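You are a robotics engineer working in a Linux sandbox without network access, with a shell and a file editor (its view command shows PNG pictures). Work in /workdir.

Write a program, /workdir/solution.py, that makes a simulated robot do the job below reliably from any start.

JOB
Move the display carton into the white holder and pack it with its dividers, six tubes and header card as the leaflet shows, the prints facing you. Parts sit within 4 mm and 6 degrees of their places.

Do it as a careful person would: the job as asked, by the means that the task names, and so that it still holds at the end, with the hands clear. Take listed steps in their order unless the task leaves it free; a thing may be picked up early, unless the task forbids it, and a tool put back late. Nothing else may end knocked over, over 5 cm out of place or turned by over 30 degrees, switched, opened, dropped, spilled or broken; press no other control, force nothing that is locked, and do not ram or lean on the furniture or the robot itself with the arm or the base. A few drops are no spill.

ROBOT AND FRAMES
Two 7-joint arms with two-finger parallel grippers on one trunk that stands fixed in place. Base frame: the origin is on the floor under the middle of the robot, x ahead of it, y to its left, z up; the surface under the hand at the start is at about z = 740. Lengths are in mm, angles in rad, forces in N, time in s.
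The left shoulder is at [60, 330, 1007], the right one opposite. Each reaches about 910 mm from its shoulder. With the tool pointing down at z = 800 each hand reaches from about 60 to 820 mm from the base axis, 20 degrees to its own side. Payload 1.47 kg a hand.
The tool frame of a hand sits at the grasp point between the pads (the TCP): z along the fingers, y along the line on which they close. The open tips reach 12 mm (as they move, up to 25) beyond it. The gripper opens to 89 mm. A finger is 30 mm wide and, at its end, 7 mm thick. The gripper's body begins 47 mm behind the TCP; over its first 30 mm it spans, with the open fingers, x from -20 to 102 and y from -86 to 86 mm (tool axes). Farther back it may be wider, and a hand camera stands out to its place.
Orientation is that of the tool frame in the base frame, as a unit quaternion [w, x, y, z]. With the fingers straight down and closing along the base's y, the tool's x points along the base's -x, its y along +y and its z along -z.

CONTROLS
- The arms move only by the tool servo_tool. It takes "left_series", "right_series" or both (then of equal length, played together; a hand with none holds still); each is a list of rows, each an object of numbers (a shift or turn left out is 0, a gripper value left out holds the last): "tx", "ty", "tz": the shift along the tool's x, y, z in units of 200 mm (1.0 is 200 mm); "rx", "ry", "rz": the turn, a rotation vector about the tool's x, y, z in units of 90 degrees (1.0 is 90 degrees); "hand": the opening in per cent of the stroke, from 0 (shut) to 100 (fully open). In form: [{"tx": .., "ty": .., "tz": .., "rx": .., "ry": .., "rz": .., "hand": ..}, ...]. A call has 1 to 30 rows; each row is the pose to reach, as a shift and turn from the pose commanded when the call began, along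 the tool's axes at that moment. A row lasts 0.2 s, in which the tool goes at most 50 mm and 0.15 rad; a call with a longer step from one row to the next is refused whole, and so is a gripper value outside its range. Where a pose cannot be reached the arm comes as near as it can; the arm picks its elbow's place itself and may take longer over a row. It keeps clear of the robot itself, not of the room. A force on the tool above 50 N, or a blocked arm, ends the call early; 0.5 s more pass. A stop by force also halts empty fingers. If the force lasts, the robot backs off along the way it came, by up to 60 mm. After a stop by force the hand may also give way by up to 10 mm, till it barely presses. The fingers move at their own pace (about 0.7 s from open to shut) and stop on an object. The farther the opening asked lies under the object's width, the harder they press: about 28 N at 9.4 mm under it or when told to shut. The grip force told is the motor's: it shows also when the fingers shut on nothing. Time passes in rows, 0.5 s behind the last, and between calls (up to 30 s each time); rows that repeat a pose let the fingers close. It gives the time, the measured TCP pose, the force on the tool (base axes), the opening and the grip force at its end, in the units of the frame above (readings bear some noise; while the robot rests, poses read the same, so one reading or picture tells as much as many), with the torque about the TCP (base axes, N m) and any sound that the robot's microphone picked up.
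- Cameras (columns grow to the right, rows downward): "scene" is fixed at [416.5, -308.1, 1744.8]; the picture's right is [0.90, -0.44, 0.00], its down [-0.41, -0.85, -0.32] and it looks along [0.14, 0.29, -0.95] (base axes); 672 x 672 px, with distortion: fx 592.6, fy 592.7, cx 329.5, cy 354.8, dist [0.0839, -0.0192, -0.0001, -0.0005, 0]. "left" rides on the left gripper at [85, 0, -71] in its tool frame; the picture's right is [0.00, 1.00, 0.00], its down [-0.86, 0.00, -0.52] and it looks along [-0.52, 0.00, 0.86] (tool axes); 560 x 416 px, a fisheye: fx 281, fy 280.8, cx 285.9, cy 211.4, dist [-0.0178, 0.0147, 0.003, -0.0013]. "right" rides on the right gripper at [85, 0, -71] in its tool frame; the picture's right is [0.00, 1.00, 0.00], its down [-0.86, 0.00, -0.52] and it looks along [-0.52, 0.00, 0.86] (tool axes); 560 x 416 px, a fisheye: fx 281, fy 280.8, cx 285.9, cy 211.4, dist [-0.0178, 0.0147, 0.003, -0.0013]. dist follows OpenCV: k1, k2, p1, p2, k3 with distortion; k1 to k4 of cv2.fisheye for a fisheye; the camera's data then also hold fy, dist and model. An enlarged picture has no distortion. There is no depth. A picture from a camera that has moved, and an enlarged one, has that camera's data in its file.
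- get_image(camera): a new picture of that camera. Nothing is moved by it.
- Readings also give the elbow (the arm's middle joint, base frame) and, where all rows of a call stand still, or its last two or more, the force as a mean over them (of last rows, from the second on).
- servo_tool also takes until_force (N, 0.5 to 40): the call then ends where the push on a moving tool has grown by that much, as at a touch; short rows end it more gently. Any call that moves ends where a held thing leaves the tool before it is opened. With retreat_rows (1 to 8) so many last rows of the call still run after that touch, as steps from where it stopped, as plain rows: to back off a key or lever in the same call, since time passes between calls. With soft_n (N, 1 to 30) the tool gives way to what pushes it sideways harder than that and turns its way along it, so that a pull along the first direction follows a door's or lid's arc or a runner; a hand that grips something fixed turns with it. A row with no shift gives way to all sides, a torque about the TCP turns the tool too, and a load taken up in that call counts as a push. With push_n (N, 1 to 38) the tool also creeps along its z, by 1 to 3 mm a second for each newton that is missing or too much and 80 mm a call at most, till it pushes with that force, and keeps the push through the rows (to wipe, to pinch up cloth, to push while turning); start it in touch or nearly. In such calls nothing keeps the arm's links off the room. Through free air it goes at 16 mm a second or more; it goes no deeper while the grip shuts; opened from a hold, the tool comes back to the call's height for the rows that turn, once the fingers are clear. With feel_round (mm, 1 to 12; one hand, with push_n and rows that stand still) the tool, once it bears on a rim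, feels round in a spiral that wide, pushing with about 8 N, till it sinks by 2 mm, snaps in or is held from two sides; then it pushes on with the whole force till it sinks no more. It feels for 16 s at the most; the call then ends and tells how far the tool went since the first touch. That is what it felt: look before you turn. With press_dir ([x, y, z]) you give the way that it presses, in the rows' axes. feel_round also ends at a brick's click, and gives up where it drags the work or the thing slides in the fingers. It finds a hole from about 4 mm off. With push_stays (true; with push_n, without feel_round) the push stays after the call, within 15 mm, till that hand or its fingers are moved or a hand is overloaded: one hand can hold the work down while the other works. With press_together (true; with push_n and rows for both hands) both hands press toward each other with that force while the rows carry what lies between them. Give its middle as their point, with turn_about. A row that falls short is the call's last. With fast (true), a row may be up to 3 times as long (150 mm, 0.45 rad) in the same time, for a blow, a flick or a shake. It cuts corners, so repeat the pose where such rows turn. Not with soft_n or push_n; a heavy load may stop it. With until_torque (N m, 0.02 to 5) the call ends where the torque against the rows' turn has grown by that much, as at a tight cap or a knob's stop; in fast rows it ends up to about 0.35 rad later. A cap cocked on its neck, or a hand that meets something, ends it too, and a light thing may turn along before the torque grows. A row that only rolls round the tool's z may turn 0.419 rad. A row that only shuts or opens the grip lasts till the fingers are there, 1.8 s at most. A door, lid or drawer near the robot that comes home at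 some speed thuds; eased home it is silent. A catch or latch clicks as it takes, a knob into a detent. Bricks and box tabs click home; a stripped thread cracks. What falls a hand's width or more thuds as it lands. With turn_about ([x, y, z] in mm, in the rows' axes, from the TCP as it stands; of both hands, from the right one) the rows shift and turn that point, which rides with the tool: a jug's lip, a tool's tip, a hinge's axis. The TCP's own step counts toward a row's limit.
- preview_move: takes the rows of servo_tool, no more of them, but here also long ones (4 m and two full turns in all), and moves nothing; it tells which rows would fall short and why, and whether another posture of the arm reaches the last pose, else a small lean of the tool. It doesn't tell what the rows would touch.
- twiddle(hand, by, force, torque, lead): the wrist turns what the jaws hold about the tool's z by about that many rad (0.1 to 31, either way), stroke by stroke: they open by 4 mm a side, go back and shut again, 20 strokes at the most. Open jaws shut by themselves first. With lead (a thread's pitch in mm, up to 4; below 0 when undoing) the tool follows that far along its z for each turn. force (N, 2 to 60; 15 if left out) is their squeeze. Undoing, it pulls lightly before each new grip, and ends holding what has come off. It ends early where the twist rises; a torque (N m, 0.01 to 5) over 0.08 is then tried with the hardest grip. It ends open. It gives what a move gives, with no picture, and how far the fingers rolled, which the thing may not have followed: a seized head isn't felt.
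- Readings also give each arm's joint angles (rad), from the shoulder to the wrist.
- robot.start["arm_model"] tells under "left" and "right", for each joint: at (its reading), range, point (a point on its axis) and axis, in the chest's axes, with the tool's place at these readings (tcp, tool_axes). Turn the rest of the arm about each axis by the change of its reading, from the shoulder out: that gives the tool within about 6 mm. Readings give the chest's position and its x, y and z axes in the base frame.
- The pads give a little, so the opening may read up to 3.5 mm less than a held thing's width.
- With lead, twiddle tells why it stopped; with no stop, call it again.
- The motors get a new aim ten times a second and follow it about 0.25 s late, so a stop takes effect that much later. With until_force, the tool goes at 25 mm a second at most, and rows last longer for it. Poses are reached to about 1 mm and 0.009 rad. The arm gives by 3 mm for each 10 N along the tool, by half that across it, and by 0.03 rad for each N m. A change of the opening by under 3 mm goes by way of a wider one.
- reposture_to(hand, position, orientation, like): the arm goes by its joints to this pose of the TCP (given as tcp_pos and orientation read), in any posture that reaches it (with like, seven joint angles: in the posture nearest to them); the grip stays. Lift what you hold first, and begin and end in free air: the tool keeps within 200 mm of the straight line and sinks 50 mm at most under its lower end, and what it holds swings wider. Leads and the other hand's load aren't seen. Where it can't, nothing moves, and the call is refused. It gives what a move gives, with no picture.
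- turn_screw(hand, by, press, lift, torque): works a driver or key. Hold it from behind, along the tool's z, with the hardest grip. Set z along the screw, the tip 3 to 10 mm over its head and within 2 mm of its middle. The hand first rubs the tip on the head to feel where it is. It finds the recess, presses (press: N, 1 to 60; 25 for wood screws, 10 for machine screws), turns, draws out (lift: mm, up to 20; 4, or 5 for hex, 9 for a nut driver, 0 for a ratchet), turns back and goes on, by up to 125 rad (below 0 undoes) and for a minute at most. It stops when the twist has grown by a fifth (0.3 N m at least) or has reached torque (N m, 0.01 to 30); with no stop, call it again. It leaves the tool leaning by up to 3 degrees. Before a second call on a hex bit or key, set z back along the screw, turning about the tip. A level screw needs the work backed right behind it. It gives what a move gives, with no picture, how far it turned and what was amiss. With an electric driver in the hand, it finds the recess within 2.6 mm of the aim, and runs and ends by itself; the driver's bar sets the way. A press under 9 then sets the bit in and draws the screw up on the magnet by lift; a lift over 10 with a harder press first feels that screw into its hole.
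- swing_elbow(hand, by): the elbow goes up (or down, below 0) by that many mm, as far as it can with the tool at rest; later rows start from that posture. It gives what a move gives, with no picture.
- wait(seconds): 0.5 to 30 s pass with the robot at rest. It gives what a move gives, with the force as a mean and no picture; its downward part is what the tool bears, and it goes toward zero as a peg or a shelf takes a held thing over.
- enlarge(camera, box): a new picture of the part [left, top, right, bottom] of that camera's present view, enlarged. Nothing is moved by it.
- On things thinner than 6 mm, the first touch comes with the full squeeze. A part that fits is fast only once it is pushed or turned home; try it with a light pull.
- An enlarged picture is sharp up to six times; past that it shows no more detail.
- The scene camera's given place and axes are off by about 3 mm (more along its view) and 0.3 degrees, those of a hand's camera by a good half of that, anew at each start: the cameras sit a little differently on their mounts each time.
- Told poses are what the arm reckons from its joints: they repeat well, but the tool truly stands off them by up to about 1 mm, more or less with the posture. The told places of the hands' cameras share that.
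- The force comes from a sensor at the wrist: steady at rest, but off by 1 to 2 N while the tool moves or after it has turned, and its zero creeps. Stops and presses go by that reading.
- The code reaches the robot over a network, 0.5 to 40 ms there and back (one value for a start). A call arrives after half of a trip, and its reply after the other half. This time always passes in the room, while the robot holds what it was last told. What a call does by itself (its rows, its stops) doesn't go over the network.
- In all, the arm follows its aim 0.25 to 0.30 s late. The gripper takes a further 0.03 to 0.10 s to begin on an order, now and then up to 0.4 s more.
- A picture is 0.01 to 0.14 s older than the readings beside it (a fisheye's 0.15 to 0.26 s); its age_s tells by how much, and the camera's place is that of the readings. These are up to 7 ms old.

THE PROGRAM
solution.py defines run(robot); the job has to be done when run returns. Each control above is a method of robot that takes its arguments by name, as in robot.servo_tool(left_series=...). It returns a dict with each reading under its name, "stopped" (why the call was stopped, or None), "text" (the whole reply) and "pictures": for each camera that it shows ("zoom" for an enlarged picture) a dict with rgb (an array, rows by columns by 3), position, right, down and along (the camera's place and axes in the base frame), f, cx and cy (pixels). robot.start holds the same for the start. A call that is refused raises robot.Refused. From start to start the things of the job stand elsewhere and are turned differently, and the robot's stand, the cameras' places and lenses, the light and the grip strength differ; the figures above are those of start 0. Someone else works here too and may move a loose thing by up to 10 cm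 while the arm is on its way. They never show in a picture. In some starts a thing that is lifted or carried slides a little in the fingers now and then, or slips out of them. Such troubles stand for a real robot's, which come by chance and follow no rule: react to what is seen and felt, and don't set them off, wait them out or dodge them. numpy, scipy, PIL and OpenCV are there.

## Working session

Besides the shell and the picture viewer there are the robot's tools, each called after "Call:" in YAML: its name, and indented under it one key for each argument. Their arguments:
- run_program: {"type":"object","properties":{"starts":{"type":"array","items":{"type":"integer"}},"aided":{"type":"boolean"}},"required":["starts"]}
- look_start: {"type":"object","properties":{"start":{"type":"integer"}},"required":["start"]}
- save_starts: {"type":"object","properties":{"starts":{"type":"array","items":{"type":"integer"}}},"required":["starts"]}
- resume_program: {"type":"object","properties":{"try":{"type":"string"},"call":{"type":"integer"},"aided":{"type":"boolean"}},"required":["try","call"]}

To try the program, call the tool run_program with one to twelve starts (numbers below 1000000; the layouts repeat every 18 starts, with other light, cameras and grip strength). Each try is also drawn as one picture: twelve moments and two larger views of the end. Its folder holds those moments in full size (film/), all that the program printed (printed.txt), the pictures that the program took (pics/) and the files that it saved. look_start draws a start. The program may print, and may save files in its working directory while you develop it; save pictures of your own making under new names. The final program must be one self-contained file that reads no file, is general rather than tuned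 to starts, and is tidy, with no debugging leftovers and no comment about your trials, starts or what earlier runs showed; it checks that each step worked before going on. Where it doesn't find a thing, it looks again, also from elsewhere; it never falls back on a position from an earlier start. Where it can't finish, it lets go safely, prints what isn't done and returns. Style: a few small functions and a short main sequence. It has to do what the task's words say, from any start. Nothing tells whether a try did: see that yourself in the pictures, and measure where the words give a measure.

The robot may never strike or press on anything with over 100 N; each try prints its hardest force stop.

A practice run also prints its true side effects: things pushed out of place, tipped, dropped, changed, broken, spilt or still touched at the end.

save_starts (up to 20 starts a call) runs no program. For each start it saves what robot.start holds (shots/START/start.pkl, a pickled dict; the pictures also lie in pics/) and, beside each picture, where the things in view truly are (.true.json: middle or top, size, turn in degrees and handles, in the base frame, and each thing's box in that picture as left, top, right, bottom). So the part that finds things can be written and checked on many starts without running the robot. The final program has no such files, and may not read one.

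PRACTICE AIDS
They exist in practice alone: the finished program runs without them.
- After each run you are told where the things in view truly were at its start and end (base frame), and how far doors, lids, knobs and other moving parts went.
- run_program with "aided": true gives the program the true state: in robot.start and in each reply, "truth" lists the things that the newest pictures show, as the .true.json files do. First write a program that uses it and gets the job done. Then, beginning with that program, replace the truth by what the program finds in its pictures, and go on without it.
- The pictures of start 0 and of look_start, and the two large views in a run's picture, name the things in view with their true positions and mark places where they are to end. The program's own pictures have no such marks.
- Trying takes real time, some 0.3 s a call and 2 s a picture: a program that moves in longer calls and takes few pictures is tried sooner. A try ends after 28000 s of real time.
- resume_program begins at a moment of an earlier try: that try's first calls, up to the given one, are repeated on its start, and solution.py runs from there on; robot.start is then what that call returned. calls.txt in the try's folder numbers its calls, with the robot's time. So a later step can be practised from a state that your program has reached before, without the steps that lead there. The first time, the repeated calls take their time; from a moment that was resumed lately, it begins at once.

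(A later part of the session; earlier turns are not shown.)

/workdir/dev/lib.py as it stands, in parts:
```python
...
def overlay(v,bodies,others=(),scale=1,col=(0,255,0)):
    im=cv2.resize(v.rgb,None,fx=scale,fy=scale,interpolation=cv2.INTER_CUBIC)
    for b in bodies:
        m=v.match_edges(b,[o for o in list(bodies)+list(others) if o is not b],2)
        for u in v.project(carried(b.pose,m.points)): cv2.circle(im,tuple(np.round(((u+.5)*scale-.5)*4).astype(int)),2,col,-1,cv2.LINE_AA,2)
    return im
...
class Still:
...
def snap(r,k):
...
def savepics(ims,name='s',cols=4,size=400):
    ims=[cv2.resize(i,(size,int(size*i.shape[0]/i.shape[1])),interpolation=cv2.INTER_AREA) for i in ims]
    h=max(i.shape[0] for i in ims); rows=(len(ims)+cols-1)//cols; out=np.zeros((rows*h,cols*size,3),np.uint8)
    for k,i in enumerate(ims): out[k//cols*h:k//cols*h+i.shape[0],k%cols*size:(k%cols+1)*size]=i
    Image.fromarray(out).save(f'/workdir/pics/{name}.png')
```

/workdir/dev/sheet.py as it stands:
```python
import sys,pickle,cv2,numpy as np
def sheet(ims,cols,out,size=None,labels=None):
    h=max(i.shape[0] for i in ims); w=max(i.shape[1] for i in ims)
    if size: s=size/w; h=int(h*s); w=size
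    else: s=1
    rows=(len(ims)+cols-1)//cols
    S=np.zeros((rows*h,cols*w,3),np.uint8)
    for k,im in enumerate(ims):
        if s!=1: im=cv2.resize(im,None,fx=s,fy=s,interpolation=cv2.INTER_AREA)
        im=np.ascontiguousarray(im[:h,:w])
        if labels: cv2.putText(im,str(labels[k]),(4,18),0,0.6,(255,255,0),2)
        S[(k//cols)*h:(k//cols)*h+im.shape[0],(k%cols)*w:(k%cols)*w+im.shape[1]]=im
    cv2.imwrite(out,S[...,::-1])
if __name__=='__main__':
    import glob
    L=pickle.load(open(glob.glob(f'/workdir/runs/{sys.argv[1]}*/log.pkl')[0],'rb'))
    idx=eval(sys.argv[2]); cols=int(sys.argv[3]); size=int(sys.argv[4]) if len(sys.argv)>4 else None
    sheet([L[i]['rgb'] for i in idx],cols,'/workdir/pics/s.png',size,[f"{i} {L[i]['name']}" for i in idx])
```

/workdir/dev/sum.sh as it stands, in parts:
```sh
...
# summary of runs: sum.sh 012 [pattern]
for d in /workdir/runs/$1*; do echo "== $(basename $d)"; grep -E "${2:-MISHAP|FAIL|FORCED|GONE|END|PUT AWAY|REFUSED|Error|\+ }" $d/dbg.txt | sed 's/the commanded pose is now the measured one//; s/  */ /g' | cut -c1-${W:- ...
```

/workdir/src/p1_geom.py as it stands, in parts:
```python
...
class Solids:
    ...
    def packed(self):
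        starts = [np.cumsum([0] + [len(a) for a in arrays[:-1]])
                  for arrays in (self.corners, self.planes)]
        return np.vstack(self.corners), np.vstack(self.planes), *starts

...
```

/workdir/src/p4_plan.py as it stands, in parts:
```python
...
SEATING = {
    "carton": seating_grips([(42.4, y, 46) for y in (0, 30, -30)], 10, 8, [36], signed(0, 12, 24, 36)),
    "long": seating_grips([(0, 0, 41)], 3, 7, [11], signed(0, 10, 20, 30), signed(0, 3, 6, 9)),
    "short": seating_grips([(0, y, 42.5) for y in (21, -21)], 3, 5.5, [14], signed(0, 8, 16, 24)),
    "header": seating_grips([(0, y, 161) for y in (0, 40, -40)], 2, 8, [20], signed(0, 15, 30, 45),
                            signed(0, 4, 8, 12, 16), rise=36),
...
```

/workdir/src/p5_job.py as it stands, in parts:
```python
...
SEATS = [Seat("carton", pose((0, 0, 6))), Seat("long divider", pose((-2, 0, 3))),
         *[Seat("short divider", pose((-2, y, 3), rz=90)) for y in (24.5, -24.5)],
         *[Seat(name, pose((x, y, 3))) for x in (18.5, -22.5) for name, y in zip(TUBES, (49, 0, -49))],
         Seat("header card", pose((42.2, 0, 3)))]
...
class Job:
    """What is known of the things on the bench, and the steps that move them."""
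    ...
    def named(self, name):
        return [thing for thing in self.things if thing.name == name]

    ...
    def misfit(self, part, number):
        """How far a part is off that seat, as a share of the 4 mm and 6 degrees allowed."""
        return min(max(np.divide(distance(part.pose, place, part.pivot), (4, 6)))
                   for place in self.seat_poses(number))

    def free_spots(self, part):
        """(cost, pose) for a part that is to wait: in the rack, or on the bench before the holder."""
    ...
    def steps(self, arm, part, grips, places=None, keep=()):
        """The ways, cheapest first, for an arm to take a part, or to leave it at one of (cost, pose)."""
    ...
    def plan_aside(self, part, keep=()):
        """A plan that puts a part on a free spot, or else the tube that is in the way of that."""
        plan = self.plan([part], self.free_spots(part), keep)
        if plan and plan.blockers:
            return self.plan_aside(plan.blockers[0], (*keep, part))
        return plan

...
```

View /workdir/pics/s.png

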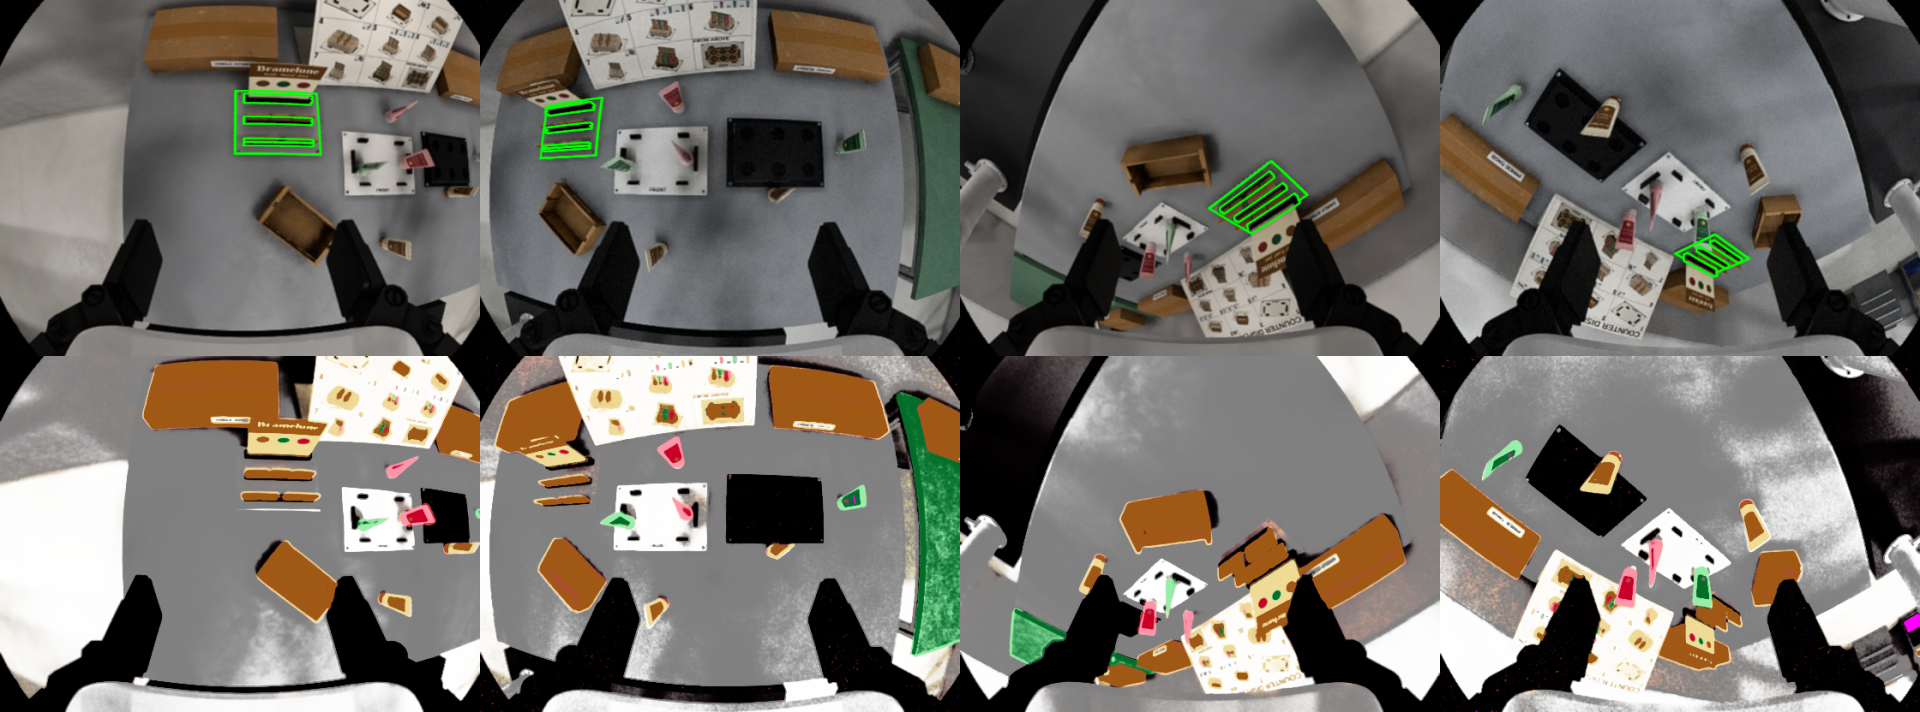

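```bash
cd /workdir; grep "see#[0-9]* \(rack\|parcel\|leaflet\|holder\|tray\) FAIL" runs/0{19,2[0-4]}*/dbg.txt | sed 's/  */ /g' | cut -c1-140; for n in parcel leaflet; do echo $n $(grep -h "see#[0-9] $n " runs/0{19,2[0-4]}*/dbg.txt | sed 's/.*\[\([0-9.]*\)\] \[.*/\1/' | sort -n | head -12| tr '\n' ' '); done; echo; grep -v "route\|see#[0-9] \|see#[12][0-9] " runs/024_start275/dbg.txt | sed 's/  */ /g; s/the commanded pose is now the measured one//' | cut -c1-190 | awk '/PLAN 4->4/{f=1} f' | grep -v "grasp\|LET GO\|SURVEY" | head -90
```

```text
runs/024_start275/dbg.txt:[18 24s] see#5 rack FAIL [0.83] [700. 323.3 739.9] y-0.2 t0.1 moved 1068.6/0.2 
runs/024_start275/dbg.txt:[18 24s] see#6 rack FAIL [0.47] [ 698.8 -672.1 740.1] y-18.5 t0.1 moved 1219.8/18.5 
runs/024_start275/dbg.txt:[18 24s] see#7 rack FAIL [0.47] [ 671.4 -671.1 740. ] y-15.6 t0.2 moved 1203.6/15.6 
runs/024_start278/dbg.txt:[19 24s] see#5 rack FAIL [0.84] [700.9 121.8 740.2] y0.2 t0.3 moved 1026.6/0.4 
runs/024_start278/dbg.txt:[19 24s] see#6 rack FAIL [0.54] [984.3 59.5 739.9] y-27.8 t0.7 moved 1232.7/27.8 
runs/024_start278/dbg.txt:[19 24s] see#7 rack FAIL [0.52] [ 882. -825.1 740.1] y6.3 t0.4 moved 1416.6/6.3 
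runs/024_start278/dbg.txt:[25 48s] see#8 rack FAIL [0.81] [698.6 120.8 740. ] y0.1 t0.2 moved 1024.9/0.2 
runs/024_start278/dbg.txt:[25 48s] see#9 rack FAIL [0.59] [982.1 46.2 740.3] y-20.2 t0.3 moved 1230.8/20.2 
runs/024_start278/dbg.txt:[25 48s] see#10 rack FAIL [0.5] [940.5 20.6 739.8] y-18.8 t0.2 moved 1196.8/18.8 
runs/024_start278/dbg.txt:[30 62s] see#11 rack FAIL [0.64] [752.5 134.6 740.1] y3.1 t0.1 moved 1064.1/3.1 
runs/024_start278/dbg.txt:[30 62s] see#12 rack FAIL [0.52] [978.5 45.6 739.9] y-24.2 t0.1 moved 1227.6/24.2 
runs/024_start278/dbg.txt:[30 62s] see#13 rack FAIL [0.86] [699.9 120.9 740. ] y-0.1 t0.2 moved 1025.7/0.2 
runs/024_start279/dbg.txt:[20 25s] see#5 rack FAIL [0.87] [701.2 271.3 739.9] y-0.2 t0.3 moved 1054.8/0.3 
runs/024_start279/dbg.txt:[20 25s] see#6 rack FAIL [0.47] [ 753. -720.2 740. ] y-18.3 t0.2 moved 1277.9/18.3 
runs/024_start279/dbg.txt:[20 25s] see#7 rack FAIL [0.44] [ 778.5 -723.3 739.8] y-16.1 t1.0 moved 1294.5/16.1 
parcel 1.02 1.02 1.02 1.03 1.03 1.04 1.06 1.06 1.07 1.07 1.08 1.08
leaflet 1.38 1.41 1.41 1.41 1.44 1.45 1.46 1.46 1.46 1.46 1.46 1.48

[161 310s] PLAN 4->4 L cream tube c6 w10 [453.3 -34.9 740. ] y-112.4 t0.0 lean 0/0 cpu 3
[167 319s] see#50 cream tube ok [1.28] [453.9 -35.6 740. ] y-113.7 t0.0 moved 1.0/1.3 ERR[-0.1 0.4 0. ] y-0.7 t0.0
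[170 321s] misfit 4 54.86
[180 337s] see#51 cream tube ok [1.52] [627. 101.1 825.5] y179.8 t0.5 moved 0.5/0.7 ERR[-0.3 0.6 0.5] y-0.2 t-0.5
[187 351s] see#52 cream tube ok [1.56] [626. 100.2 749.1] y179.7 t0.3 moved 0.3/0.0 ERR[0.3 1.1 0.1] y-0.3 t0.3
[187 351s] misfit 4 0.07
[187 351s] PLAN 5->5 L green tube c6 w10 [468.2 411.5 741.7] y90.1 t0.0 lean 0/0 cpu 4
[192 362s] see#53 green tube ok [1.33] [468.2 411.6 741.7] y90.2 t0.0 moved 0.2/0.1 ERR[ 0.2 -0.4 1.7] y0.2 t0.0
[195 365s] misfit 5 98.39
[204 382s] FORCED DROP green tube 0.95
[205 383s] sound: thud
[206 384s] MISHAP practice drop
[225 404s] low [('green tube', 0.17, 3692)] GONE ['green tube']
[225 404s] see#54 green tube ok [1.4, 1.41] [ 469.9 -143.9 740. ] y-55.2 t0.0 moved 888.3/55.2 ERR[-0.1 1.1 0. ] y0.8 t0.0
[225 404s] see#55 green tube ok [0.69, 0.89, 1.37, 1.37] [616.9 60.7 811.7] y72.5 t92.6 moved 960.0/112.6 ERR[-0.8 0.5 0.1] y-0.5 t-0.4
[225 404s] PLAN 5->5 R+ green tube c289 w38 [616.9 60.7 811.7] y72.5 t92.6 lean 12/0 cpu 3
[231 441s] see#56 green tube ok [1.37] [616.9 61. 812.1] y72.4 t92.6 moved 0.4/0.3 ERR[-0.8 0.8 0.4] y-0.6 t-0.4
[234 444s] misfit 5 18.81
[241 455s] see#57 green tube ok [1.26, 1.26] [616.9 60.3 888.5] y72.5 t92.8 moved 1.4/0.5 ERR[-0.7 1.1 0.6] y0.5 t-0.2
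[250 474s] see#58 green tube ok [1.37] [400.2 -64. 900.7] y-89.9 t52.3 moved 0.4/0.8 ERR[-0.1 -0.3 -0.2] y0.1 t0.3
[264 495s] see#59 green tube ok [1.4] [629.3 52. 826.2] y179.7 t1.8 moved 0.9/2.1 ERR[0.5 0.5 1.2] y-0.3 t-0.2
[271 509s] see#60 green tube ok [1.38] [626.1 51.5 749. ] y179.3 t0.3 moved 0.6/0.4 ERR[0.3 1.4 0. ] y-0.7 t0.3
[271 509s] misfit 5 0.15
[271 509s] PLAN 6->6 L pink tube c6 w10 [469.5 47.2 740. ] y30.2 t0.0 lean 0/0 cpu 4
[275 518s] see#61 pink tube ok [1.52] [469.3 46.2 740. ] y29.8 t0.0 moved 1.0/0.4 ERR[-0.7 0.2 -0. ] y-0.2 t0.0
[278 521s] misfit 6 40.66
[290 539s] see#62 pink tube ok [1.53] [626. 2.7 825.6] y-0.2 t0.3 moved 0.3/0.3 ERR[0.1 1.4 0.6] y-0.2 t0.3
[297 553s] see#63 pink tube ok [1.42] [625.8 2.8 748.9] y-0.6 t0.3 moved 0.6/0.2 ERR[-0. 1.7 -0.1] y-0.6 t0.3
[297 553s] misfit 6 0.17
[297 553s] PLAN 7->7 R cream tube c23 w10 [ 669.2 -332.1 744.6] y116.4 t0.8 lean 11/10 cpu 1
[306 571s] see#64 cream tube ok [1.34] [ 668.3 -332.7 744.6] y114.8 t0.8 moved 1.0/1.6 ERR[-0.2 -0.3 -1.4] y-0.2 t0.8
[309 574s] misfit 7 110.38
[317 590s] FORCED DROP cream tube 0.96
[318 591s] sound: thud
[319 592s] MISHAP practice drop
[338 612s] low [('cream tube', 0.08, 11486)] GONE ['cream tube']
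[338 612s] see#65 cream tube ok [0.77, 0.94, 1.51] [502.7 158.8 757.7] y49.9 t97.9 moved 900.2/106.5 ERR[-0.5 1.4 0.6] y-0.1 t-0.1
[338 612s] PLAN 7->7 R+ cream tube c285 w31 [502.7 158.8 757.7] y49.9 t97.9 lean 13/0 cpu 4
[345 648s] see#66 cream tube ok [1.27] [503.6 159. 757.7] y49.2 t97.9 moved 1.4/0.7 ERR[0.8 1.2 0.6] y-0.8 t-0.1
[348 650s] misfit 7 31.51
[355 660s] see#67 cream tube ok [1.33] [503.7 159.4 832.8] y48.5 t97.6 moved 0.4/4.5 ERR[ 1.2 1.4 -0.1] y-0.5 t-0.4
[365 675s] see#68 cream tube ok [1.22, 1.22] [399.5 86.1 825.9] y97.4 t52.7 moved 1.5/2.2 ERR[-0.3 0.1 0.6] y-0.6 t-0.3
[382 704s] see#69 cream tube ok [1.48] [587.2 101. 826.8] y0.1 t0.8 moved 0.5/1.1 ERR[0.3 1.1 0.8] y0.1 t-0.2
[389 719s] see#70 cream tube ok [1.5] [585.1 100.8 749.3] y-0.4 t0.3 moved 0.5/0.2 ERR[0.3 1.7 0.3] y-0.4 t0.3
[389 719s] misfit 7 0.14
[389 719s] PLAN 8->8 R green tube c16 w10 [ 469.9 -143.9 740. ] y-55.2 t0.0 lean 0/0 cpu 3
[397 737s] see#71 green tube ok [1.41] [ 470.3 -145.6 740. ] y-55.8 t0.0 moved 1.7/0.6 ERR[ 0.3 -0.5 0. ] y0.2 t0.0
[400 739s] misfit 8 56.96
[412 757s] see#72 green tube ok [1.32, 1.32] [583.8 53.1 825.9] y-0.0 t0.8 moved 0.8/0.8 ERR[-0.4 0.8 0.9] y-0.0 t-0.2
[419 773s] see#73 green tube ok [1.34] [584.7 51.3 749.2] y0.5 t0.3 moved 0.3/0.6 ERR[-0.1 1.2 0.2] y0.5 t0.3
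[419 773s] misfit 8 0.10
[419 773s] PLAN 9->9 R pink tube c19 w10 [725.2 -53.7 740. ] y91.3 t0.0 lean 10/10 cpu 2
[423 781s] see#74 pink tube ok [1.29] [727. -54.1 740. ] y89.3 t0.0 moved 1.8/2.0 ERR[ 1. -0.1 -0. ] y-0.7 t0.0
[426 784s] misfit 9 38.37
[434 801s] FORCED DROP pink tube 1
[436 804s] MISHAP practice drop
[455 823s] low [('short divider', 0.45, 8068), ('pink tube', 0.14, 17653)] GONE ['pink tube']
[455 823s] see#75 pink tube ok [0.54, 0.66, 1.29, 1.29] [591.3 -9. 774.7] y-15.6 t52.5 moved 940.2/52.5 ERR[0.1 1.1 0.6] y0.4 t-0.5
[455 823s] PLAN 9->9 L pink tube c35 w10 [591.3 -9. 774.7] y-15.6 t52.5 lean 53/0 cpu 1
[462 860s] see#76 pink tube ok [1.41] [591.5 -9. 774.8] y-15.1 t52.1 moved 0.6/0.6 ERR[0.1 0.7 1. ] y0.9 t-0.9
[465 863s] misfit 9 8.73
[476 882s] see#77 pink tube ok [1.47] [586.1 3.9 826.5] y179.9 t0.7 moved 0.8/0.7 ERR[-0.1 0.3 1.5] y-0.1 t0.7
[483 896s] see#78 pink tube ok [1.33] [584.9 3.3 749.1] y179.5 t0.3 moved 0.4/0.2 ERR[0.2 1.2 0.1] y-0.5 t0.3
[483 896s] misfit 9 0.12
[483 896s] PLAN 10->10 L header card c39 w2 [752.1 320.7 746.1] y0.1 t0.8 lean 3/0 cpu 7
[491 913s] see#79 header card ok [1.7, 0.83, 1.12, 1.06] [752.2 321.6 745.5] y0.1 t0.8 moved 0.8/0.2 ERR[ 0.3 1.7 -0.5] y0.1 t-0.2
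[494 919s] misfit 10 72.33
[498 926s] MISHAP out of reach
[505 932s] see#80 header card ok [1.82, 1.09, 1.07, 1.06] [650. 50.6 826.2] y-0.4 t0.3 moved 2.1/0.3 ERR[-0.6 0.4 0.2] y-0.4 t0.3
[512 950s] see#81 header card ok [1.58, 1.14, 1.39, 1.39] [648.8 52.1 749.1] y-0.3 t0.3 moved 1.0/0.1 ERR[-0.8 0.9 0.1] y-0.3 t0.3
[512 950s] misfit 10 0.22
[521 965s] see#82 cream tube ok [1.55] [626.3 100.4 749.2] y-179.6 t0.3 moved 0.3/0.6 ERR[-0.5 1.3 0.2] y0.4 t0.3
[521 965s] misfit 4 0.10
[521 965s] see#83 green tube ok [1.44] [626.2 51.6 749. ] y-180.0 t0.3 moved 0.5/0.6 ERR[-0.6 1.5 0. ] y0.0 t0.3
[521 965s] misfit 5 0.04
[521 965s] see#84 pink tube ok [1.53] [625.1 1.3 748.9] y1.5 t0.3 moved 2.2/1.9 ERR[ 0.3 1.2 -0.1] y-0.5 t0.3
[521 965s] misfit 6 0.39
[521 965s] see#85 cream tube ok [1.49] [585.4 100.4 749.3] y1.3 t0.3 moved 0.9/1.8 ERR[-0.4 1.2 0.3] y1.3 t0.3
[521 965s] misfit 7 0.26
[521 965s] see#86 green tube ok [1.49] [586.6 57. 749.2] y0.1 t0.3 moved 5.5/0.3 ERR[-0.2 0.8 0.2] y0.1 t-0.7
[521 965s] misfit 8 1.34
[521 965s] see#87 pink tube ok [1.59] [584.9 3.2 749.1] y-179.9 t0.3 moved 0.2/0.6 ERR[0.1 1.1 0.1] y0.1 t0.3
[521 965s] misfit 9 0.10
[521 965s] MISHAP no way to get at the green tube
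[537 1011s] see#88 green tube ok [1.25, 1.32] [586.7 56.7 749.2] y-179.9 t0.0 moved 953.3/179.9 ERR[-0.2 0.7 0.2] y0.1 t-1.0
[537 1011s] MISHAP no way to get at the green tube
[553 1058s] see#89 green tube ok [1.26, 1.31] [586.8 56.7 749.2] y0.1 t0.0 moved 953.3/0.1 ERR[-0.2 0.7 0.2] y0.1 t-1.0
[553 1058s] MISHAP no way to get at the green tube
[569 1105s] see#90 green tube ok [1.23, 1.32, 1.32, 1.32] [586.2 58.1 749.8] y0.2 t1.1 moved 953.6/1.1 ERR[-0.5 1. 0.8] y0.2 t0.1
[569 1105s] MISHAP no way to get at the green tube
```

```bash
cd /workdir; for s in 273 282 272 279 283 286; do echo == $s; grep -v "route\|see#[0-9] \|see#[12][0-9] " runs/024_start$s/dbg.txt | sed 's/  */ /g; s/the commanded pose is now the measured one//; s/\[[0-9., ]*\] \[/[/' | cut -c1-150 | awk '/FORCED DROP header/{f=1} f' | grep -v "LET GO\|SURVEY\|misfit\|tube ok\|sound\|low" | head -32; done
```

```text
== 273
[376 697s] FORCED DROP header card 0.58
[378 700s] MISHAP practice drop
[403 723s] see#68 header card ok [732.9 -63.4 753.1] y87.1 t90.1 moved 999.5/113.1 ERR[ 0.6 0.7 -0.2] y0.1 t0.1
[403 723s] PLAN 10->None R header card c575 w0 [732.9 -63.4 753.1] y87.1 t90.1 -> [732.9 6.6 753.1] y87.1 t90.1 lean 10/10 cpu 15
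[410 762s] see#69 header card ok [732. -63.6 752.8] y87.1 t89.9 moved 0.9/0.5 ERR[-0.3 0.5 -0.2] y0.1 t-0.1
[415 772s] slide {'step': 4, 'until_force': 3} off [-1.1 0.1 8.8] 0.2 F [ 0.4 -0.2 0.8] gap 0
[416 778s] slide {'step': 3, 'push_n': 5} off [ 1.4 -1.3 -0.7] 0.3 F [ 1.3 -2.7 5.3] gap 0
[420 781s] see#70 header card ok [ 726.9 -199.7 753. ] y-89.9 t90.0 moved 36.2/177.1 ERR[-0.3 0.3 -0.1] y0.1 t0.0
[420 781s] PLAN 10->None R header card c545 w0 [ 726.9 -199.7 753. ] y-89.9 t90.0 -> [ 758.7 -231.5 753. ] y-89.9 t90.0 lean 11/11 cpu 51
[425 814s] see#71 header card ok [726.8 -29.6 753. ] y90.1 t90.1 moved 0.2/180.0 ERR[-0.2 0.4 -0.2] y0.1 t0.1
[428 820s] PLAN 10->None R header card c514 w0 [726.8 -29.6 753. ] y90.1 t90.1 -> [726.8 40.4 753. ] y90.1 t90.1 lean 23/23 cpu 33
[433 853s] see#72 header card ok [727.2 -29.7 752.8] y89.9 t89.9 moved 0.3/0.3 ERR[ 0.1 0.3 -0.1] y-0.1 t-0.1
[438 863s] slide {'step': 4, 'until_force': 3} off [-1.3 -1.6 6.4] 0.3 F [-0.1 0.2 1. ] gap 0
[443 872s] see#73 header card ok [ 736.2 -150.6 744.6] y-89.9 t90.0 moved 24.3/179.8 ERR[0.1 0.4 0.5] y0.1 t0.0
[443 872s] MISHAP no way to get at the header card
[469 908s] see#74 header card ok [736.7 19.6 744.8] y90.0 t90.0 moved 991.0/118.3 ERR[0.6 0.6 0.7] y-0.0 t0.0
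[469 908s] MISHAP no way to get at the header card
[491 958s] see#75 header card ok [ 736.4 -150.2 744.8] y-90.1 t90.1 moved 991.0/118.5 ERR[0.6 0.8 0.5] y-0.1 t0.1
[491 958s] MISHAP no way to get at the header card
[513 1009s] see#76 header card ok [736.6 19.6 744.7] y89.9 t90.0 moved 991.0/118.3 ERR[0.5 0.6 0.7] y-0.1 t-0.0
[513 1009s] MISHAP no way to get at the header card
[513 1009s] UNFILLED 10
[513 1009s] END wall 2604 cpu 735
== 282
[482 906s] FORCED DROP header card 0.44
[484 909s] MISHAP practice drop
[509 933s] see#76 header card ok [705.5 21.9 753.5] y-8.5 t68.2 moved 1050.1/68.2 ERR[ 0.5 -0.2 0.1] y-0.5 t0.2
[509 933s] PLAN 10->10 L+ header card c361 w2 [705.5 21.9 753.5] y-8.5 t68.2 lean 44/0 cpu 8
[516 972s] see#77 header card ok [705.6 21.7 754. ] y-8.5 t68.3 moved 0.5/0.1 ERR[ 0.7 -0.3 0.5] y-0.5 t0.3
[522 984s] grasp left gap 9.7 extra 0.5 F [0.4, -0.1, 2.9]
[526 987s] see#78 header card ok [722.1 41.8 794.1] y10.3 t69.6 moved 2.9/1.7 ERR[ 2.6 0.2 -0.3] y1.3 t-0.4
[537 1011s] see#79 header card ok [401.1 49.1 790.1] y-0.1 t33.1 moved 37.5/12.5 ERR[ 1.3 -1.3 -35.7] y-0.1 t-12.9
[539 1021s] MISHAP no way to pass the header card on
[539 1021s] PUT AWAY
[540 1035s] slide {'step': 5, 'until_force': 4} off [ 0.4 -0.3 169.9] 0.0 F [-0.5 0.3 1.1] gap 2.1
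[566 1063s] see#80 header card FAIL [804.1 128.1 798.2] y105.7 t82.5 moved 1100.2/160.1 ERR[401.4 282.3 -0.7] y14.7 t-7.5
[566 1063s] see#81 header card FAIL [ 810.2 -832.1 950.9] y-90.5 t144.8 moved 1379.5/154.8 ERR[ 410.5 -713.3 71.3] y-1.5 t54.8
[566 1063s] see#82 header card FAIL [800.8 143.7 821.6] y94.1 t87.7 moved 1113.9/158.2 ERR[401.5 298.7 15. ] y3.1 t-2.3
[572 1098s] see#83 header card FAIL [788.7 143.9 830.2] y114.0 t78.9 moved 1115.8/161.7 ERR[384.1 297.1 36.6] y23.0 t-11.1
[572 1098s] see#84 header card FAIL [755.4 121.7 916. ] y-1.5 t179.0 moved 1067.7/179.0 ERR[355. 191.4 21. ] y87.5 t89.0
[572 1098s] see#85 header card FAIL [755.4 121.7 916. ] y-1.5 t179.0 moved 1067.7/179.0 ERR[355. 191.4 21. ] y87.5 t89.0
[577 1132s] see#86 header card FAIL [815.6 135.2 816.6] y59.5 t100.1 moved 1116.7/159.6 ERR[429. 288. -8.3] y-31.5 t10.1
[577 1132s] see#87 header card FAIL [755.6 123.1 916. ] y-1.4 t179.0 moved 1068.0/179.0 ERR[355.2 192.8 21. ] y87.6 t89.0
[577 1132s] see#88 header card FAIL [755.6 123.1 916. ] y-1.4 t179.0 moved 1068.0/179.0 ERR[355.2 192.8 21. ] y87.6 t89.0
[577 1132s] MISHAP no way to get at the header card
[600 1183s] see#89 header card FAIL [ 902.7 -812.8 854.8] y-170.6 t91.3 moved 1386.1/126.2 ERR[ 418.7 -744.1 42.9] y-81.6 t1.3
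[600 1183s] see#90 header card FAIL [781.7 312.1 857. ] y-72.8 t98.3 moved 1115.7/160.8 ERR[385.5 298.1 34.8] y16.2 t8.3
[600 1183s] see#91 header card FAIL [755.3 120.8 916. ] y-1.7 t179.0 moved 1067.5/179.0 ERR[354.9 190.6 21. ] y87.3 t89.0
[606 1220s] see#92 header card FAIL [755.3 120.8 916. ] y-1.6 t179.0 moved 1067.5/179.0 ERR[354.9 190.6 21. ] y87.4 t89.0
[606 1220s] see#93 header card FAIL [755.3 120.8 916. ] y-1.6 t179.0 moved 1067.5/179.0 ERR[354.9 190.6 21. ] y87.4 t89.0
[606 1220s] see#94 header card FAIL [755.3 120.8 916. ] y-1.6 t179.0 moved 1067.5/179.0 ERR[354.9 190.6 21. ] y87.4 t89.0
[611 1254s] see#95 header card FAIL [755.4 120.8 916. ] y-1.5 t179.0 moved 1067.6/179.0 ERR[355. 190.5 21. ] y87.5 t89.0
[611 1254s] see#96 header card FAIL [755.4 120.8 916. ] y-1.5 t179.0 moved 1067.6/179.0 ERR[355. 190.5 21. ] y87.5 t89.0
[611 1254s] see#97 header card FAIL [755.4 120.8 916. ] y-1.5 t179.0 moved 1067.6/179.0 ERR[355. 190.5 21. ] y87.5 t89.0
[611 1254s] MISHAP no way to get at the header card
[634 1303s] see#98 header card FAIL [ 802.4 -799.6 945.4] y-53.6 t159.9 moved 1398.1/160.0 ERR[ 430.6 -740.4 55.6] y35.4 t69.9
== 272
[426 771s] FORCED DROP header card 1
[428 775s] MISHAP practice drop
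[453 800s] see#70 header card ok [ 658.3 -135.3 776.3] y-178.1 t102.2 moved 1010.2/178.8 ERR[ 1.3 0.4 -0.7] y-0.1 t24.2
[453 800s] PLAN 10->10 L+ header card c418 w2 [ 658.3 -135.3 776.3] y-178.1 t102.2 lean 51/0 cpu 8
[461 839s] see#71 header card ok [ 824.8 -129. 741.8] y2.0 t77.9 moved 1.5/179.9 ERR[1.7 1.1 0.5] y-0.0 t-0.1
[464 845s] PLAN 10->10 L+ header card c406 w2 [ 824.8 -129. 741.8] y2.0 t77.9 lean 51/0 cpu 10
[467 856s] see#72 header card ok [ 660. -133.8 778.3] y-178.3 t102.6 moved 1.3/179.7 ERR[2.9 1.6 0.7] y-0.3 t24.6
[470 861s] PLAN 10->10 R+ header card c405 w2 [ 660. -133.8 778.3] y-178.3 t102.6 lean 51/30 cpu 8
[483 887s] see#73 header card ok [ 823.8 -130.3 741.1] y2.0 t77.9 moved 3.0/179.7 ERR[ 0.7 -0.2 -0.3] y0.0 t-0.1
[486 892s] PLAN 10->10 R+ header card c422 w2 [ 823.8 -130.3 741.1] y2.0 t77.9 lean 51/30 cpu 10
[489 903s] see#74 header card ok [ 823.9 -130.3 741. ] y2.0 t77.9 moved 0.2/0.0 ERR[ 0.8 -0.2 -0.3] y0.0 t-0.1
[495 915s] grasp right gap 10.0 extra 0.1 F [-0.5, -0.1, 2.0]
[499 918s] see#75 header card ok [ 657.9 -144.5 807.9] y-176.6 t98.0 moved 8.4/174.0 ERR[ 1. -0.8 0. ] y-0.6 t16.0
[510 940s] see#76 header card ok [403.6 -54.2 838.5] y179.4 t49.7 moved 6.4/7.6 ERR[ 1.8 -5.4 1.5] y-1.6 t-74.3
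[513 947s] grasp left gap 2.0 extra 0.8 F [-1.1, -0.2, -0.2]
[526 968s] see#77 header card ok [ 650.3 -161.7 997.9] y179.6 t174.2 moved 4.9/173.9 ERR[ 0.3 -0.1 0.4] y-0.4 t0.2
[526 968s] MISHAP out of reach
[526 968s] PUT AWAY
[533 979s] see#78 header card ok [756.9 121.4 952.9] y179.9 t178.8 moved 1.3/0.3 ERR[ 0. -0.1 -0. ] y-0.1 t-0.2
[538 993s] slide {'step': 8} off [ -2.9 -9.2 -13.5] 0.5 F [-0.1 -0.3 -0.2] gap 20.0
[562 1015s] see#79 header card ok [756. 120. 915.7] y179.9 t178.9 moved 1067.5/180.0 ERR[ 0.3 0. -0.3] y-0.1 t-0.1
[562 1015s] PLAN 10->10 L+ header card c306 w2 [756. 120. 915.7] y179.9 t178.9 lean 60/0 cpu 16
[569 1053s] see#80 header card ok [755.8 120.7 915.4] y179.8 t178.9 moved 0.9/0.1 ERR[ 0. 0.8 -0.6] y-0.2 t-0.1
[575 1065s] grasp left gap 2.0 extra 1.0 F [0.1, -0.1, 0.3]
[579 1068s] see#81 header card ok [756.7 121.4 991.1] y179.8 t178.6 moved 0.7/0.3 ERR[ 0.6 0.3 -0.9] y-0.2 t-0.4
[588 1094s] see#82 header card ok [400.4 88.8 861.7] y-179.4 t58.8 moved 1.0/1.5 ERR[0.6 1.1 1.7] y0.6 t-1.2
[591 1104s] grasp right gap 2.0 extra 0.1 F [0.2, 0.2, -0.1]
[605 1128s] see#83 header card ok [ 649.8 -147.4 824.6] y0.4 t1.2 moved 2.7/1.2 ERR[-0.2 0.4 -0.4] y0.4 t0.2
[612 1145s] see#84 header card ok [ 650.4 -150.3 748.6] y0.2 t1.8 moved 1.7/1.9 ERR[ 0.6 0. -0.4] y0.2 t0.8
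[621 1159s] see#91 header card ok [ 649.9 -149.2 748.8] y0.4 t1.6 moved 0.7/0.2 ERR[ 0.4 0.8 -0.3] y0.4 t0.6
[621 1159s] END wall 2343 cpu 524
== 279
[343 646s] FORCED DROP header card 1
[345 649s] MISHAP practice drop
[370 672s] see#67 header card ok [ 790. -110.3 740.7] y-18.8 t62.9 moved 1002.8/65.4 ERR[-0.7 0.1 -0.6] y0.2 t-0.1
[370 672s] PLAN 10->10 L+ header card c320 w2 [ 790. -110.3 740.7] y-18.8 t62.9 lean 67/15 cpu 16
[378 711s] see#68 header card ok [ 799.1 -104.3 733.1] y-18.0 t62.4 moved 12.3/1.2 ERR[ 8.3 4.6 -7.7] y1.0 t-0.6
[381 715s] PLAN 10->10 R+ header card c346 w2 [ 799.1 -104.3 733.1] y-18.0 t62.4 lean 56/15 cpu 15
[393 747s] see#69 header card ok [647.2 -61.6 818. ] y161.3 t117.2 moved 11.8/179.1 ERR[-0.3 0.2 -0.9] y0.3 t54.2
[396 752s] PLAN 10->10 R+ header card c309 w2 [647.2 -61.6 818. ] y161.3 t117.2 lean 59/15 cpu 9
[405 771s] see#70 header card ok [647.1 -61.4 818.1] y161.2 t117.1 moved 0.2/0.1 ERR[-0.3 0.3 -0.7] y0.2 t54.1
[411 779s] grasp right gap 6.6 extra 0.4 F [0.1, 0.0, 1.9]
[415 782s] see#71 header card ok [635.4 -59.4 878.5] y171.2 t127.1 moved 1.9/0.3 ERR[-1.1 2.2 0.2] y0.2 t74.1
[424 798s] see#72 header card ok [400. -64.5 890.7] y179.4 t68.7 moved 1.6/1.0 ERR[ 1. -1.2 -1.4] y-0.6 t-44.3
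[427 804s] grasp left gap 2.0 extra 0.3 F [0.2, 0.3, 0.2]
[440 826s] see#73 header card ok [ 642.8 -2.1 1001.3] y-179.8 t177.9 moved 8.6/177.9 ERR[-5. -5. 3.4] y-0.8 t-0.1
[440 826s] MISHAP out of reach
[440 826s] PUT AWAY
[441 833s] slide {'step': 5, 'until_force': 4} off [ -0.2 -0.6 234.4] 0.0 F [0. 0.1 0.3] gap 2.0
[468 860s] see#74 header card ok [648.1 50.3 931.8] y-179.2 t154.8 moved 1006.7/154.8 ERR[-0.6 0.2 -1.1] y-0.2 t-0.2
[468 860s] PLAN 10->10 L+ header card c299 w2 [648.1 50.3 931.8] y-179.2 t154.8 lean 55/15 cpu 15
[474 896s] see#75 header card ok [647.4 50. 932.6] y-179.2 t154.9 moved 1.1/0.1 ERR[-1.3 -0.1 -0.3] y-0.2 t-0.1
[480 907s] grasp left gap 2.0 extra 0.2 F [0.1, -0.1, 0.2]
[484 910s] see#76 header card ok [ 647.8 50.7 1008.7] y-179.4 t155.0 moved 1.1/0.3 ERR[-0.7 -0.3 0.6] y-0.4 t-0.0
[496 935s] see#77 header card ok [401. 73.3 912.9] y179.4 t78.7 moved 7.9/3.9 ERR[ 0.8 -2.1 5.5] y0.4 t-4.3
[499 945s] grasp right gap 2.0 extra 0.6 F [0.0, 0.2, 0.2]
[508 964s] REFUSED reposture_to it found no way there; nothing moved {'position': array([ 640.9, -6.6, 1136.3]), 'like': array([ 0.4, 0.7, 0. , 0.7, 0
[508 964s] MISHAP it found no way there; nothing moved
[517 974s] see#78 header card ok [648.5 -0.5 820.9] y1.2 t3.8 moved 6.0/4.0 ERR[-0.2 0.2 -0.3] y0.2 t-0.2
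[524 992s] see#79 header card ok [649.9 -0.8 748.8] y0.6 t2.3 moved 2.0/2.1 ERR[-0.7 0.2 -0.3] y0.6 t0.3
[533 1006s] see#86 header card ok [649.8 -0.7 748.8] y0.5 t2.3 moved 0.1/0.1 ERR[-0.8 0.4 -0.3] y0.5 t0.3
[533 1006s] END wall 2592 cpu 713
== 283
[551 997s] FORCED DROP header card 0.68
[553 999s] MISHAP practice drop
[578 1023s] see#81 header card ok [ 645.1 -102.4 824.4] y-156.6 t119.3 moved 1000.4/168.3 ERR[ 0.1 1. -0.2] y0.4 t58.3
[578 1023s] PLAN 10->10 L+ header card c302 w2 [ 645.1 -102.4 824.4] y-156.6 t119.3 lean 65/15 cpu 8
[586 1064s] see#82 header card ok [642.9 -98.9 823. ] y-156.5 t119.4 moved 4.9/0.5 ERR[-2.4 4.9 -1.8] y0.5 t58.4
[592 1073s] grasp left gap 1.9 extra -0.1 F [1.0, -0.3, 0.2]
[596 1076s] see#83 header card ok [644.5 -96. 897.8] y-157.1 t119.5 moved 3.3/0.9 ERR[ 0.6 5.6 -2.2] y-0.1 t58.5
[610 1101s] see#84 header card ok [400.8 94.5 910.3] y-173.6 t82.6 moved 1.0/0.8 ERR[-0.1 2.2 2.2] y4.4 t-20.4
[611 1103s] slide {} off [ 0. 0.6 -0.5] 0.2 F [-0.5 3.7 -4.8] gap 20.0
[613 1108s] grasp right gap 1.9 extra 1.0 F [0.5, 0.2, 0.0]
[627 1130s] see#85 header card ok [ 650. -152.9 996.9] y179.7 t174.9 moved 3.4/174.6 ERR[0.1 0.7 0.2] y-0.3 t-0.1
[627 1130s] MISHAP out of reach
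[627 1130s] PUT AWAY
[628 1138s] slide {'step': 5, 'until_force': 4} off [ -0.3 0.4 229.6] 0.1 F [0.3 0. 0.7] gap 1.9
[655 1164s] see#86 header card ok [ 648.5 -198.8 932.7] y179.9 t154.7 moved 1020.8/154.7 ERR[-0. 0.6 -0.1] y-0.1 t-0.3
[655 1164s] PLAN 10->10 L+ header card c303 w2 [ 648.5 -198.8 932.7] y179.9 t154.7 lean 65/0 cpu 15
[661 1200s] see#87 header card ok [ 648.2 -198. 933.3] y179.6 t155.0 moved 0.6/0.4 ERR[-0.4 0.9 0.3] y-0.4 t-0.0
[667 1212s] grasp left gap 1.9 extra 0.5 F [0.1, 0.0, -0.2]
[671 1215s] see#88 header card ok [ 648.2 -198.1 1009.6] y179.8 t154.7 moved 0.5/0.4 ERR[-0.2 0.3 0.7] y-0.2 t-0.3
[681 1241s] see#89 header card ok [399.9 49.7 853.9] y180.0 t45.2 moved 0.4/0.6 ERR[ 0.4 -0.6 0.8] y-0.0 t0.2
[684 1248s] grasp right gap 1.9 extra 0.4 F [0.2, 0.0, 0.0]
[692 1264s] REFUSED reposture_to it found no way there; nothing moved {'position': array([ 640.9, -151. , 1154.5]), 'like': array([ 0.3, 0.6, 0. , 0.6
[692 1264s] MISHAP it found no way there; nothing moved
[701 1275s] see#90 header card ok [ 650.8 -146.8 825. ] y-0.1 t0.0 moved 1.8/0.4 ERR[0.7 0.1 0. ] y-0.1 t0.0
[708 1292s] see#91 header card ok [ 650.5 -151.1 748.2] y-0.5 t0.7 moved 2.1/0.6 ERR[ 1.5 -1.7 -0.8] y-0.5 t-0.3
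[717 1306s] see#98 header card ok [ 649.8 -148.3 748.7] y-0.2 t0.6 moved 2.7/0.3 ERR[ 0.8 0.9 -0.3] y-0.2 t-0.4
[717 1306s] END wall 2681 cpu 667
== 286
[349 641s] FORCED DROP header card 1
[351 643s] MISHAP practice drop
[376 666s] see#67 header card ok [ 644.8 -111. 779.6] y-0.4 t20.0 moved 1010.7/20.0 ERR[ 0.1 0.1 -0.5] y-0.4 t0.0
[376 666s] PLAN 10->10 R header card c32 w2 [ 644.8 -111. 779.6] y-0.4 t20.0 lean 7/15 cpu 15
[382 704s] see#68 header card ok [ 644. -110.6 779.2] y-0.0 t19.6 moved 0.5/0.6 ERR[-0.3 -0.1 -0.7] y-0.0 t-0.4
[388 715s] grasp right gap 3.0 extra 0.0 F [-2.4, 0.3, 0.1]
[397 724s] see#69 header card ok [649.9 -99. 822.1] y0.2 t0.8 moved 2.9/0.3 ERR[-0.2 -0.6 -0.9] y0.2 t-0.2
[404 739s] see#70 header card ok [650.1 -98.6 748.5] y0.2 t1.2 moved 2.1/1.6 ERR[-0.2 0.1 -0.5] y0.2 t0.2
[413 752s] see#77 header card ok [650. -98.6 748.6] y0.2 t1.2 moved 0.1/0.1 ERR[-0.4 0.1 -0.4] y0.2 t0.2
[413 752s] END wall 1791 cpu 449
```

```bash
cd /workdir/dev; export OMP_NUM_THREADS=1 OPENBLAS_NUM_THREADS=1; grep "see#7[6-9] " ../runs/024_start282/dbg.txt | cut -c1-200; cat > t79.py <<'E'
exec(open('lib.py').read())
j,b,V,s=snap('024_start275',88); b.pose=s['after']; job=Job(Still(0)); job.things=j.things
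for n,seat in enumerate(SEATS):
    c=[o for o in job.named(seat.name) if o is not b]; o=min(c,key=lambda o:job.misfit(o,n))
    if n not in (8,10): job.packed[n]=o
h=job.named('header card')[0]
print([len(job.steps(a,h,SEATING['header'])) for a in job.arms],[len(job.steps(a,h,SEATING['header'],job.free_spots(h))) for a in job.arms])
p=job.plan_aside(h); print(p and p.cost, p and [x.name for x in p.blockers])
ims=[overlay(v,job.named('short divider')+job.named('long divider'),job.things[:0]+[o for o in job.things if 'divider' not in o.name])[100:-100,100:-100] for v in V if v.bend is None]
savepics(ims,cols=4,size=480)
E
python t79.py
```

```text
[509 933s]    see#76 header card ok [0.5, 0.35, 0.5, 0.46, 0.89, 0.53, 0.35, 0.4, 1.69, 0.85, 1.0, 0.98] [705.5  21.9 753.5] y-8.5 t68.2 moved 1050.1/68.2 ERR[ 0.5 -0.2  0.1] y-0.5 t0.2
[516 972s]    see#77 header card ok [1.65, 0.8, 0.94, 0.9] [705.6  21.7 754. ] y-8.5 t68.3 moved 0.5/0.1 ERR[ 0.7 -0.3  0.5] y-0.5 t0.3
[526 987s]    see#78 header card ok [1.79, 0.89, 1.09, 1.11] [722.1  41.8 794.1] y10.3 t69.6 moved 2.9/1.7 ERR[ 2.6  0.2 -0.3] y1.3 t-0.4
[537 1011s]    see#79 header card ok [1.1, 1.29] [401.1  49.1 790.1] y-0.1 t33.1 moved 37.5/12.5 ERR[  1.3  -1.3 -35.7] y-0.1 t-12.9
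[212, 148] [0, 0]
None None
```

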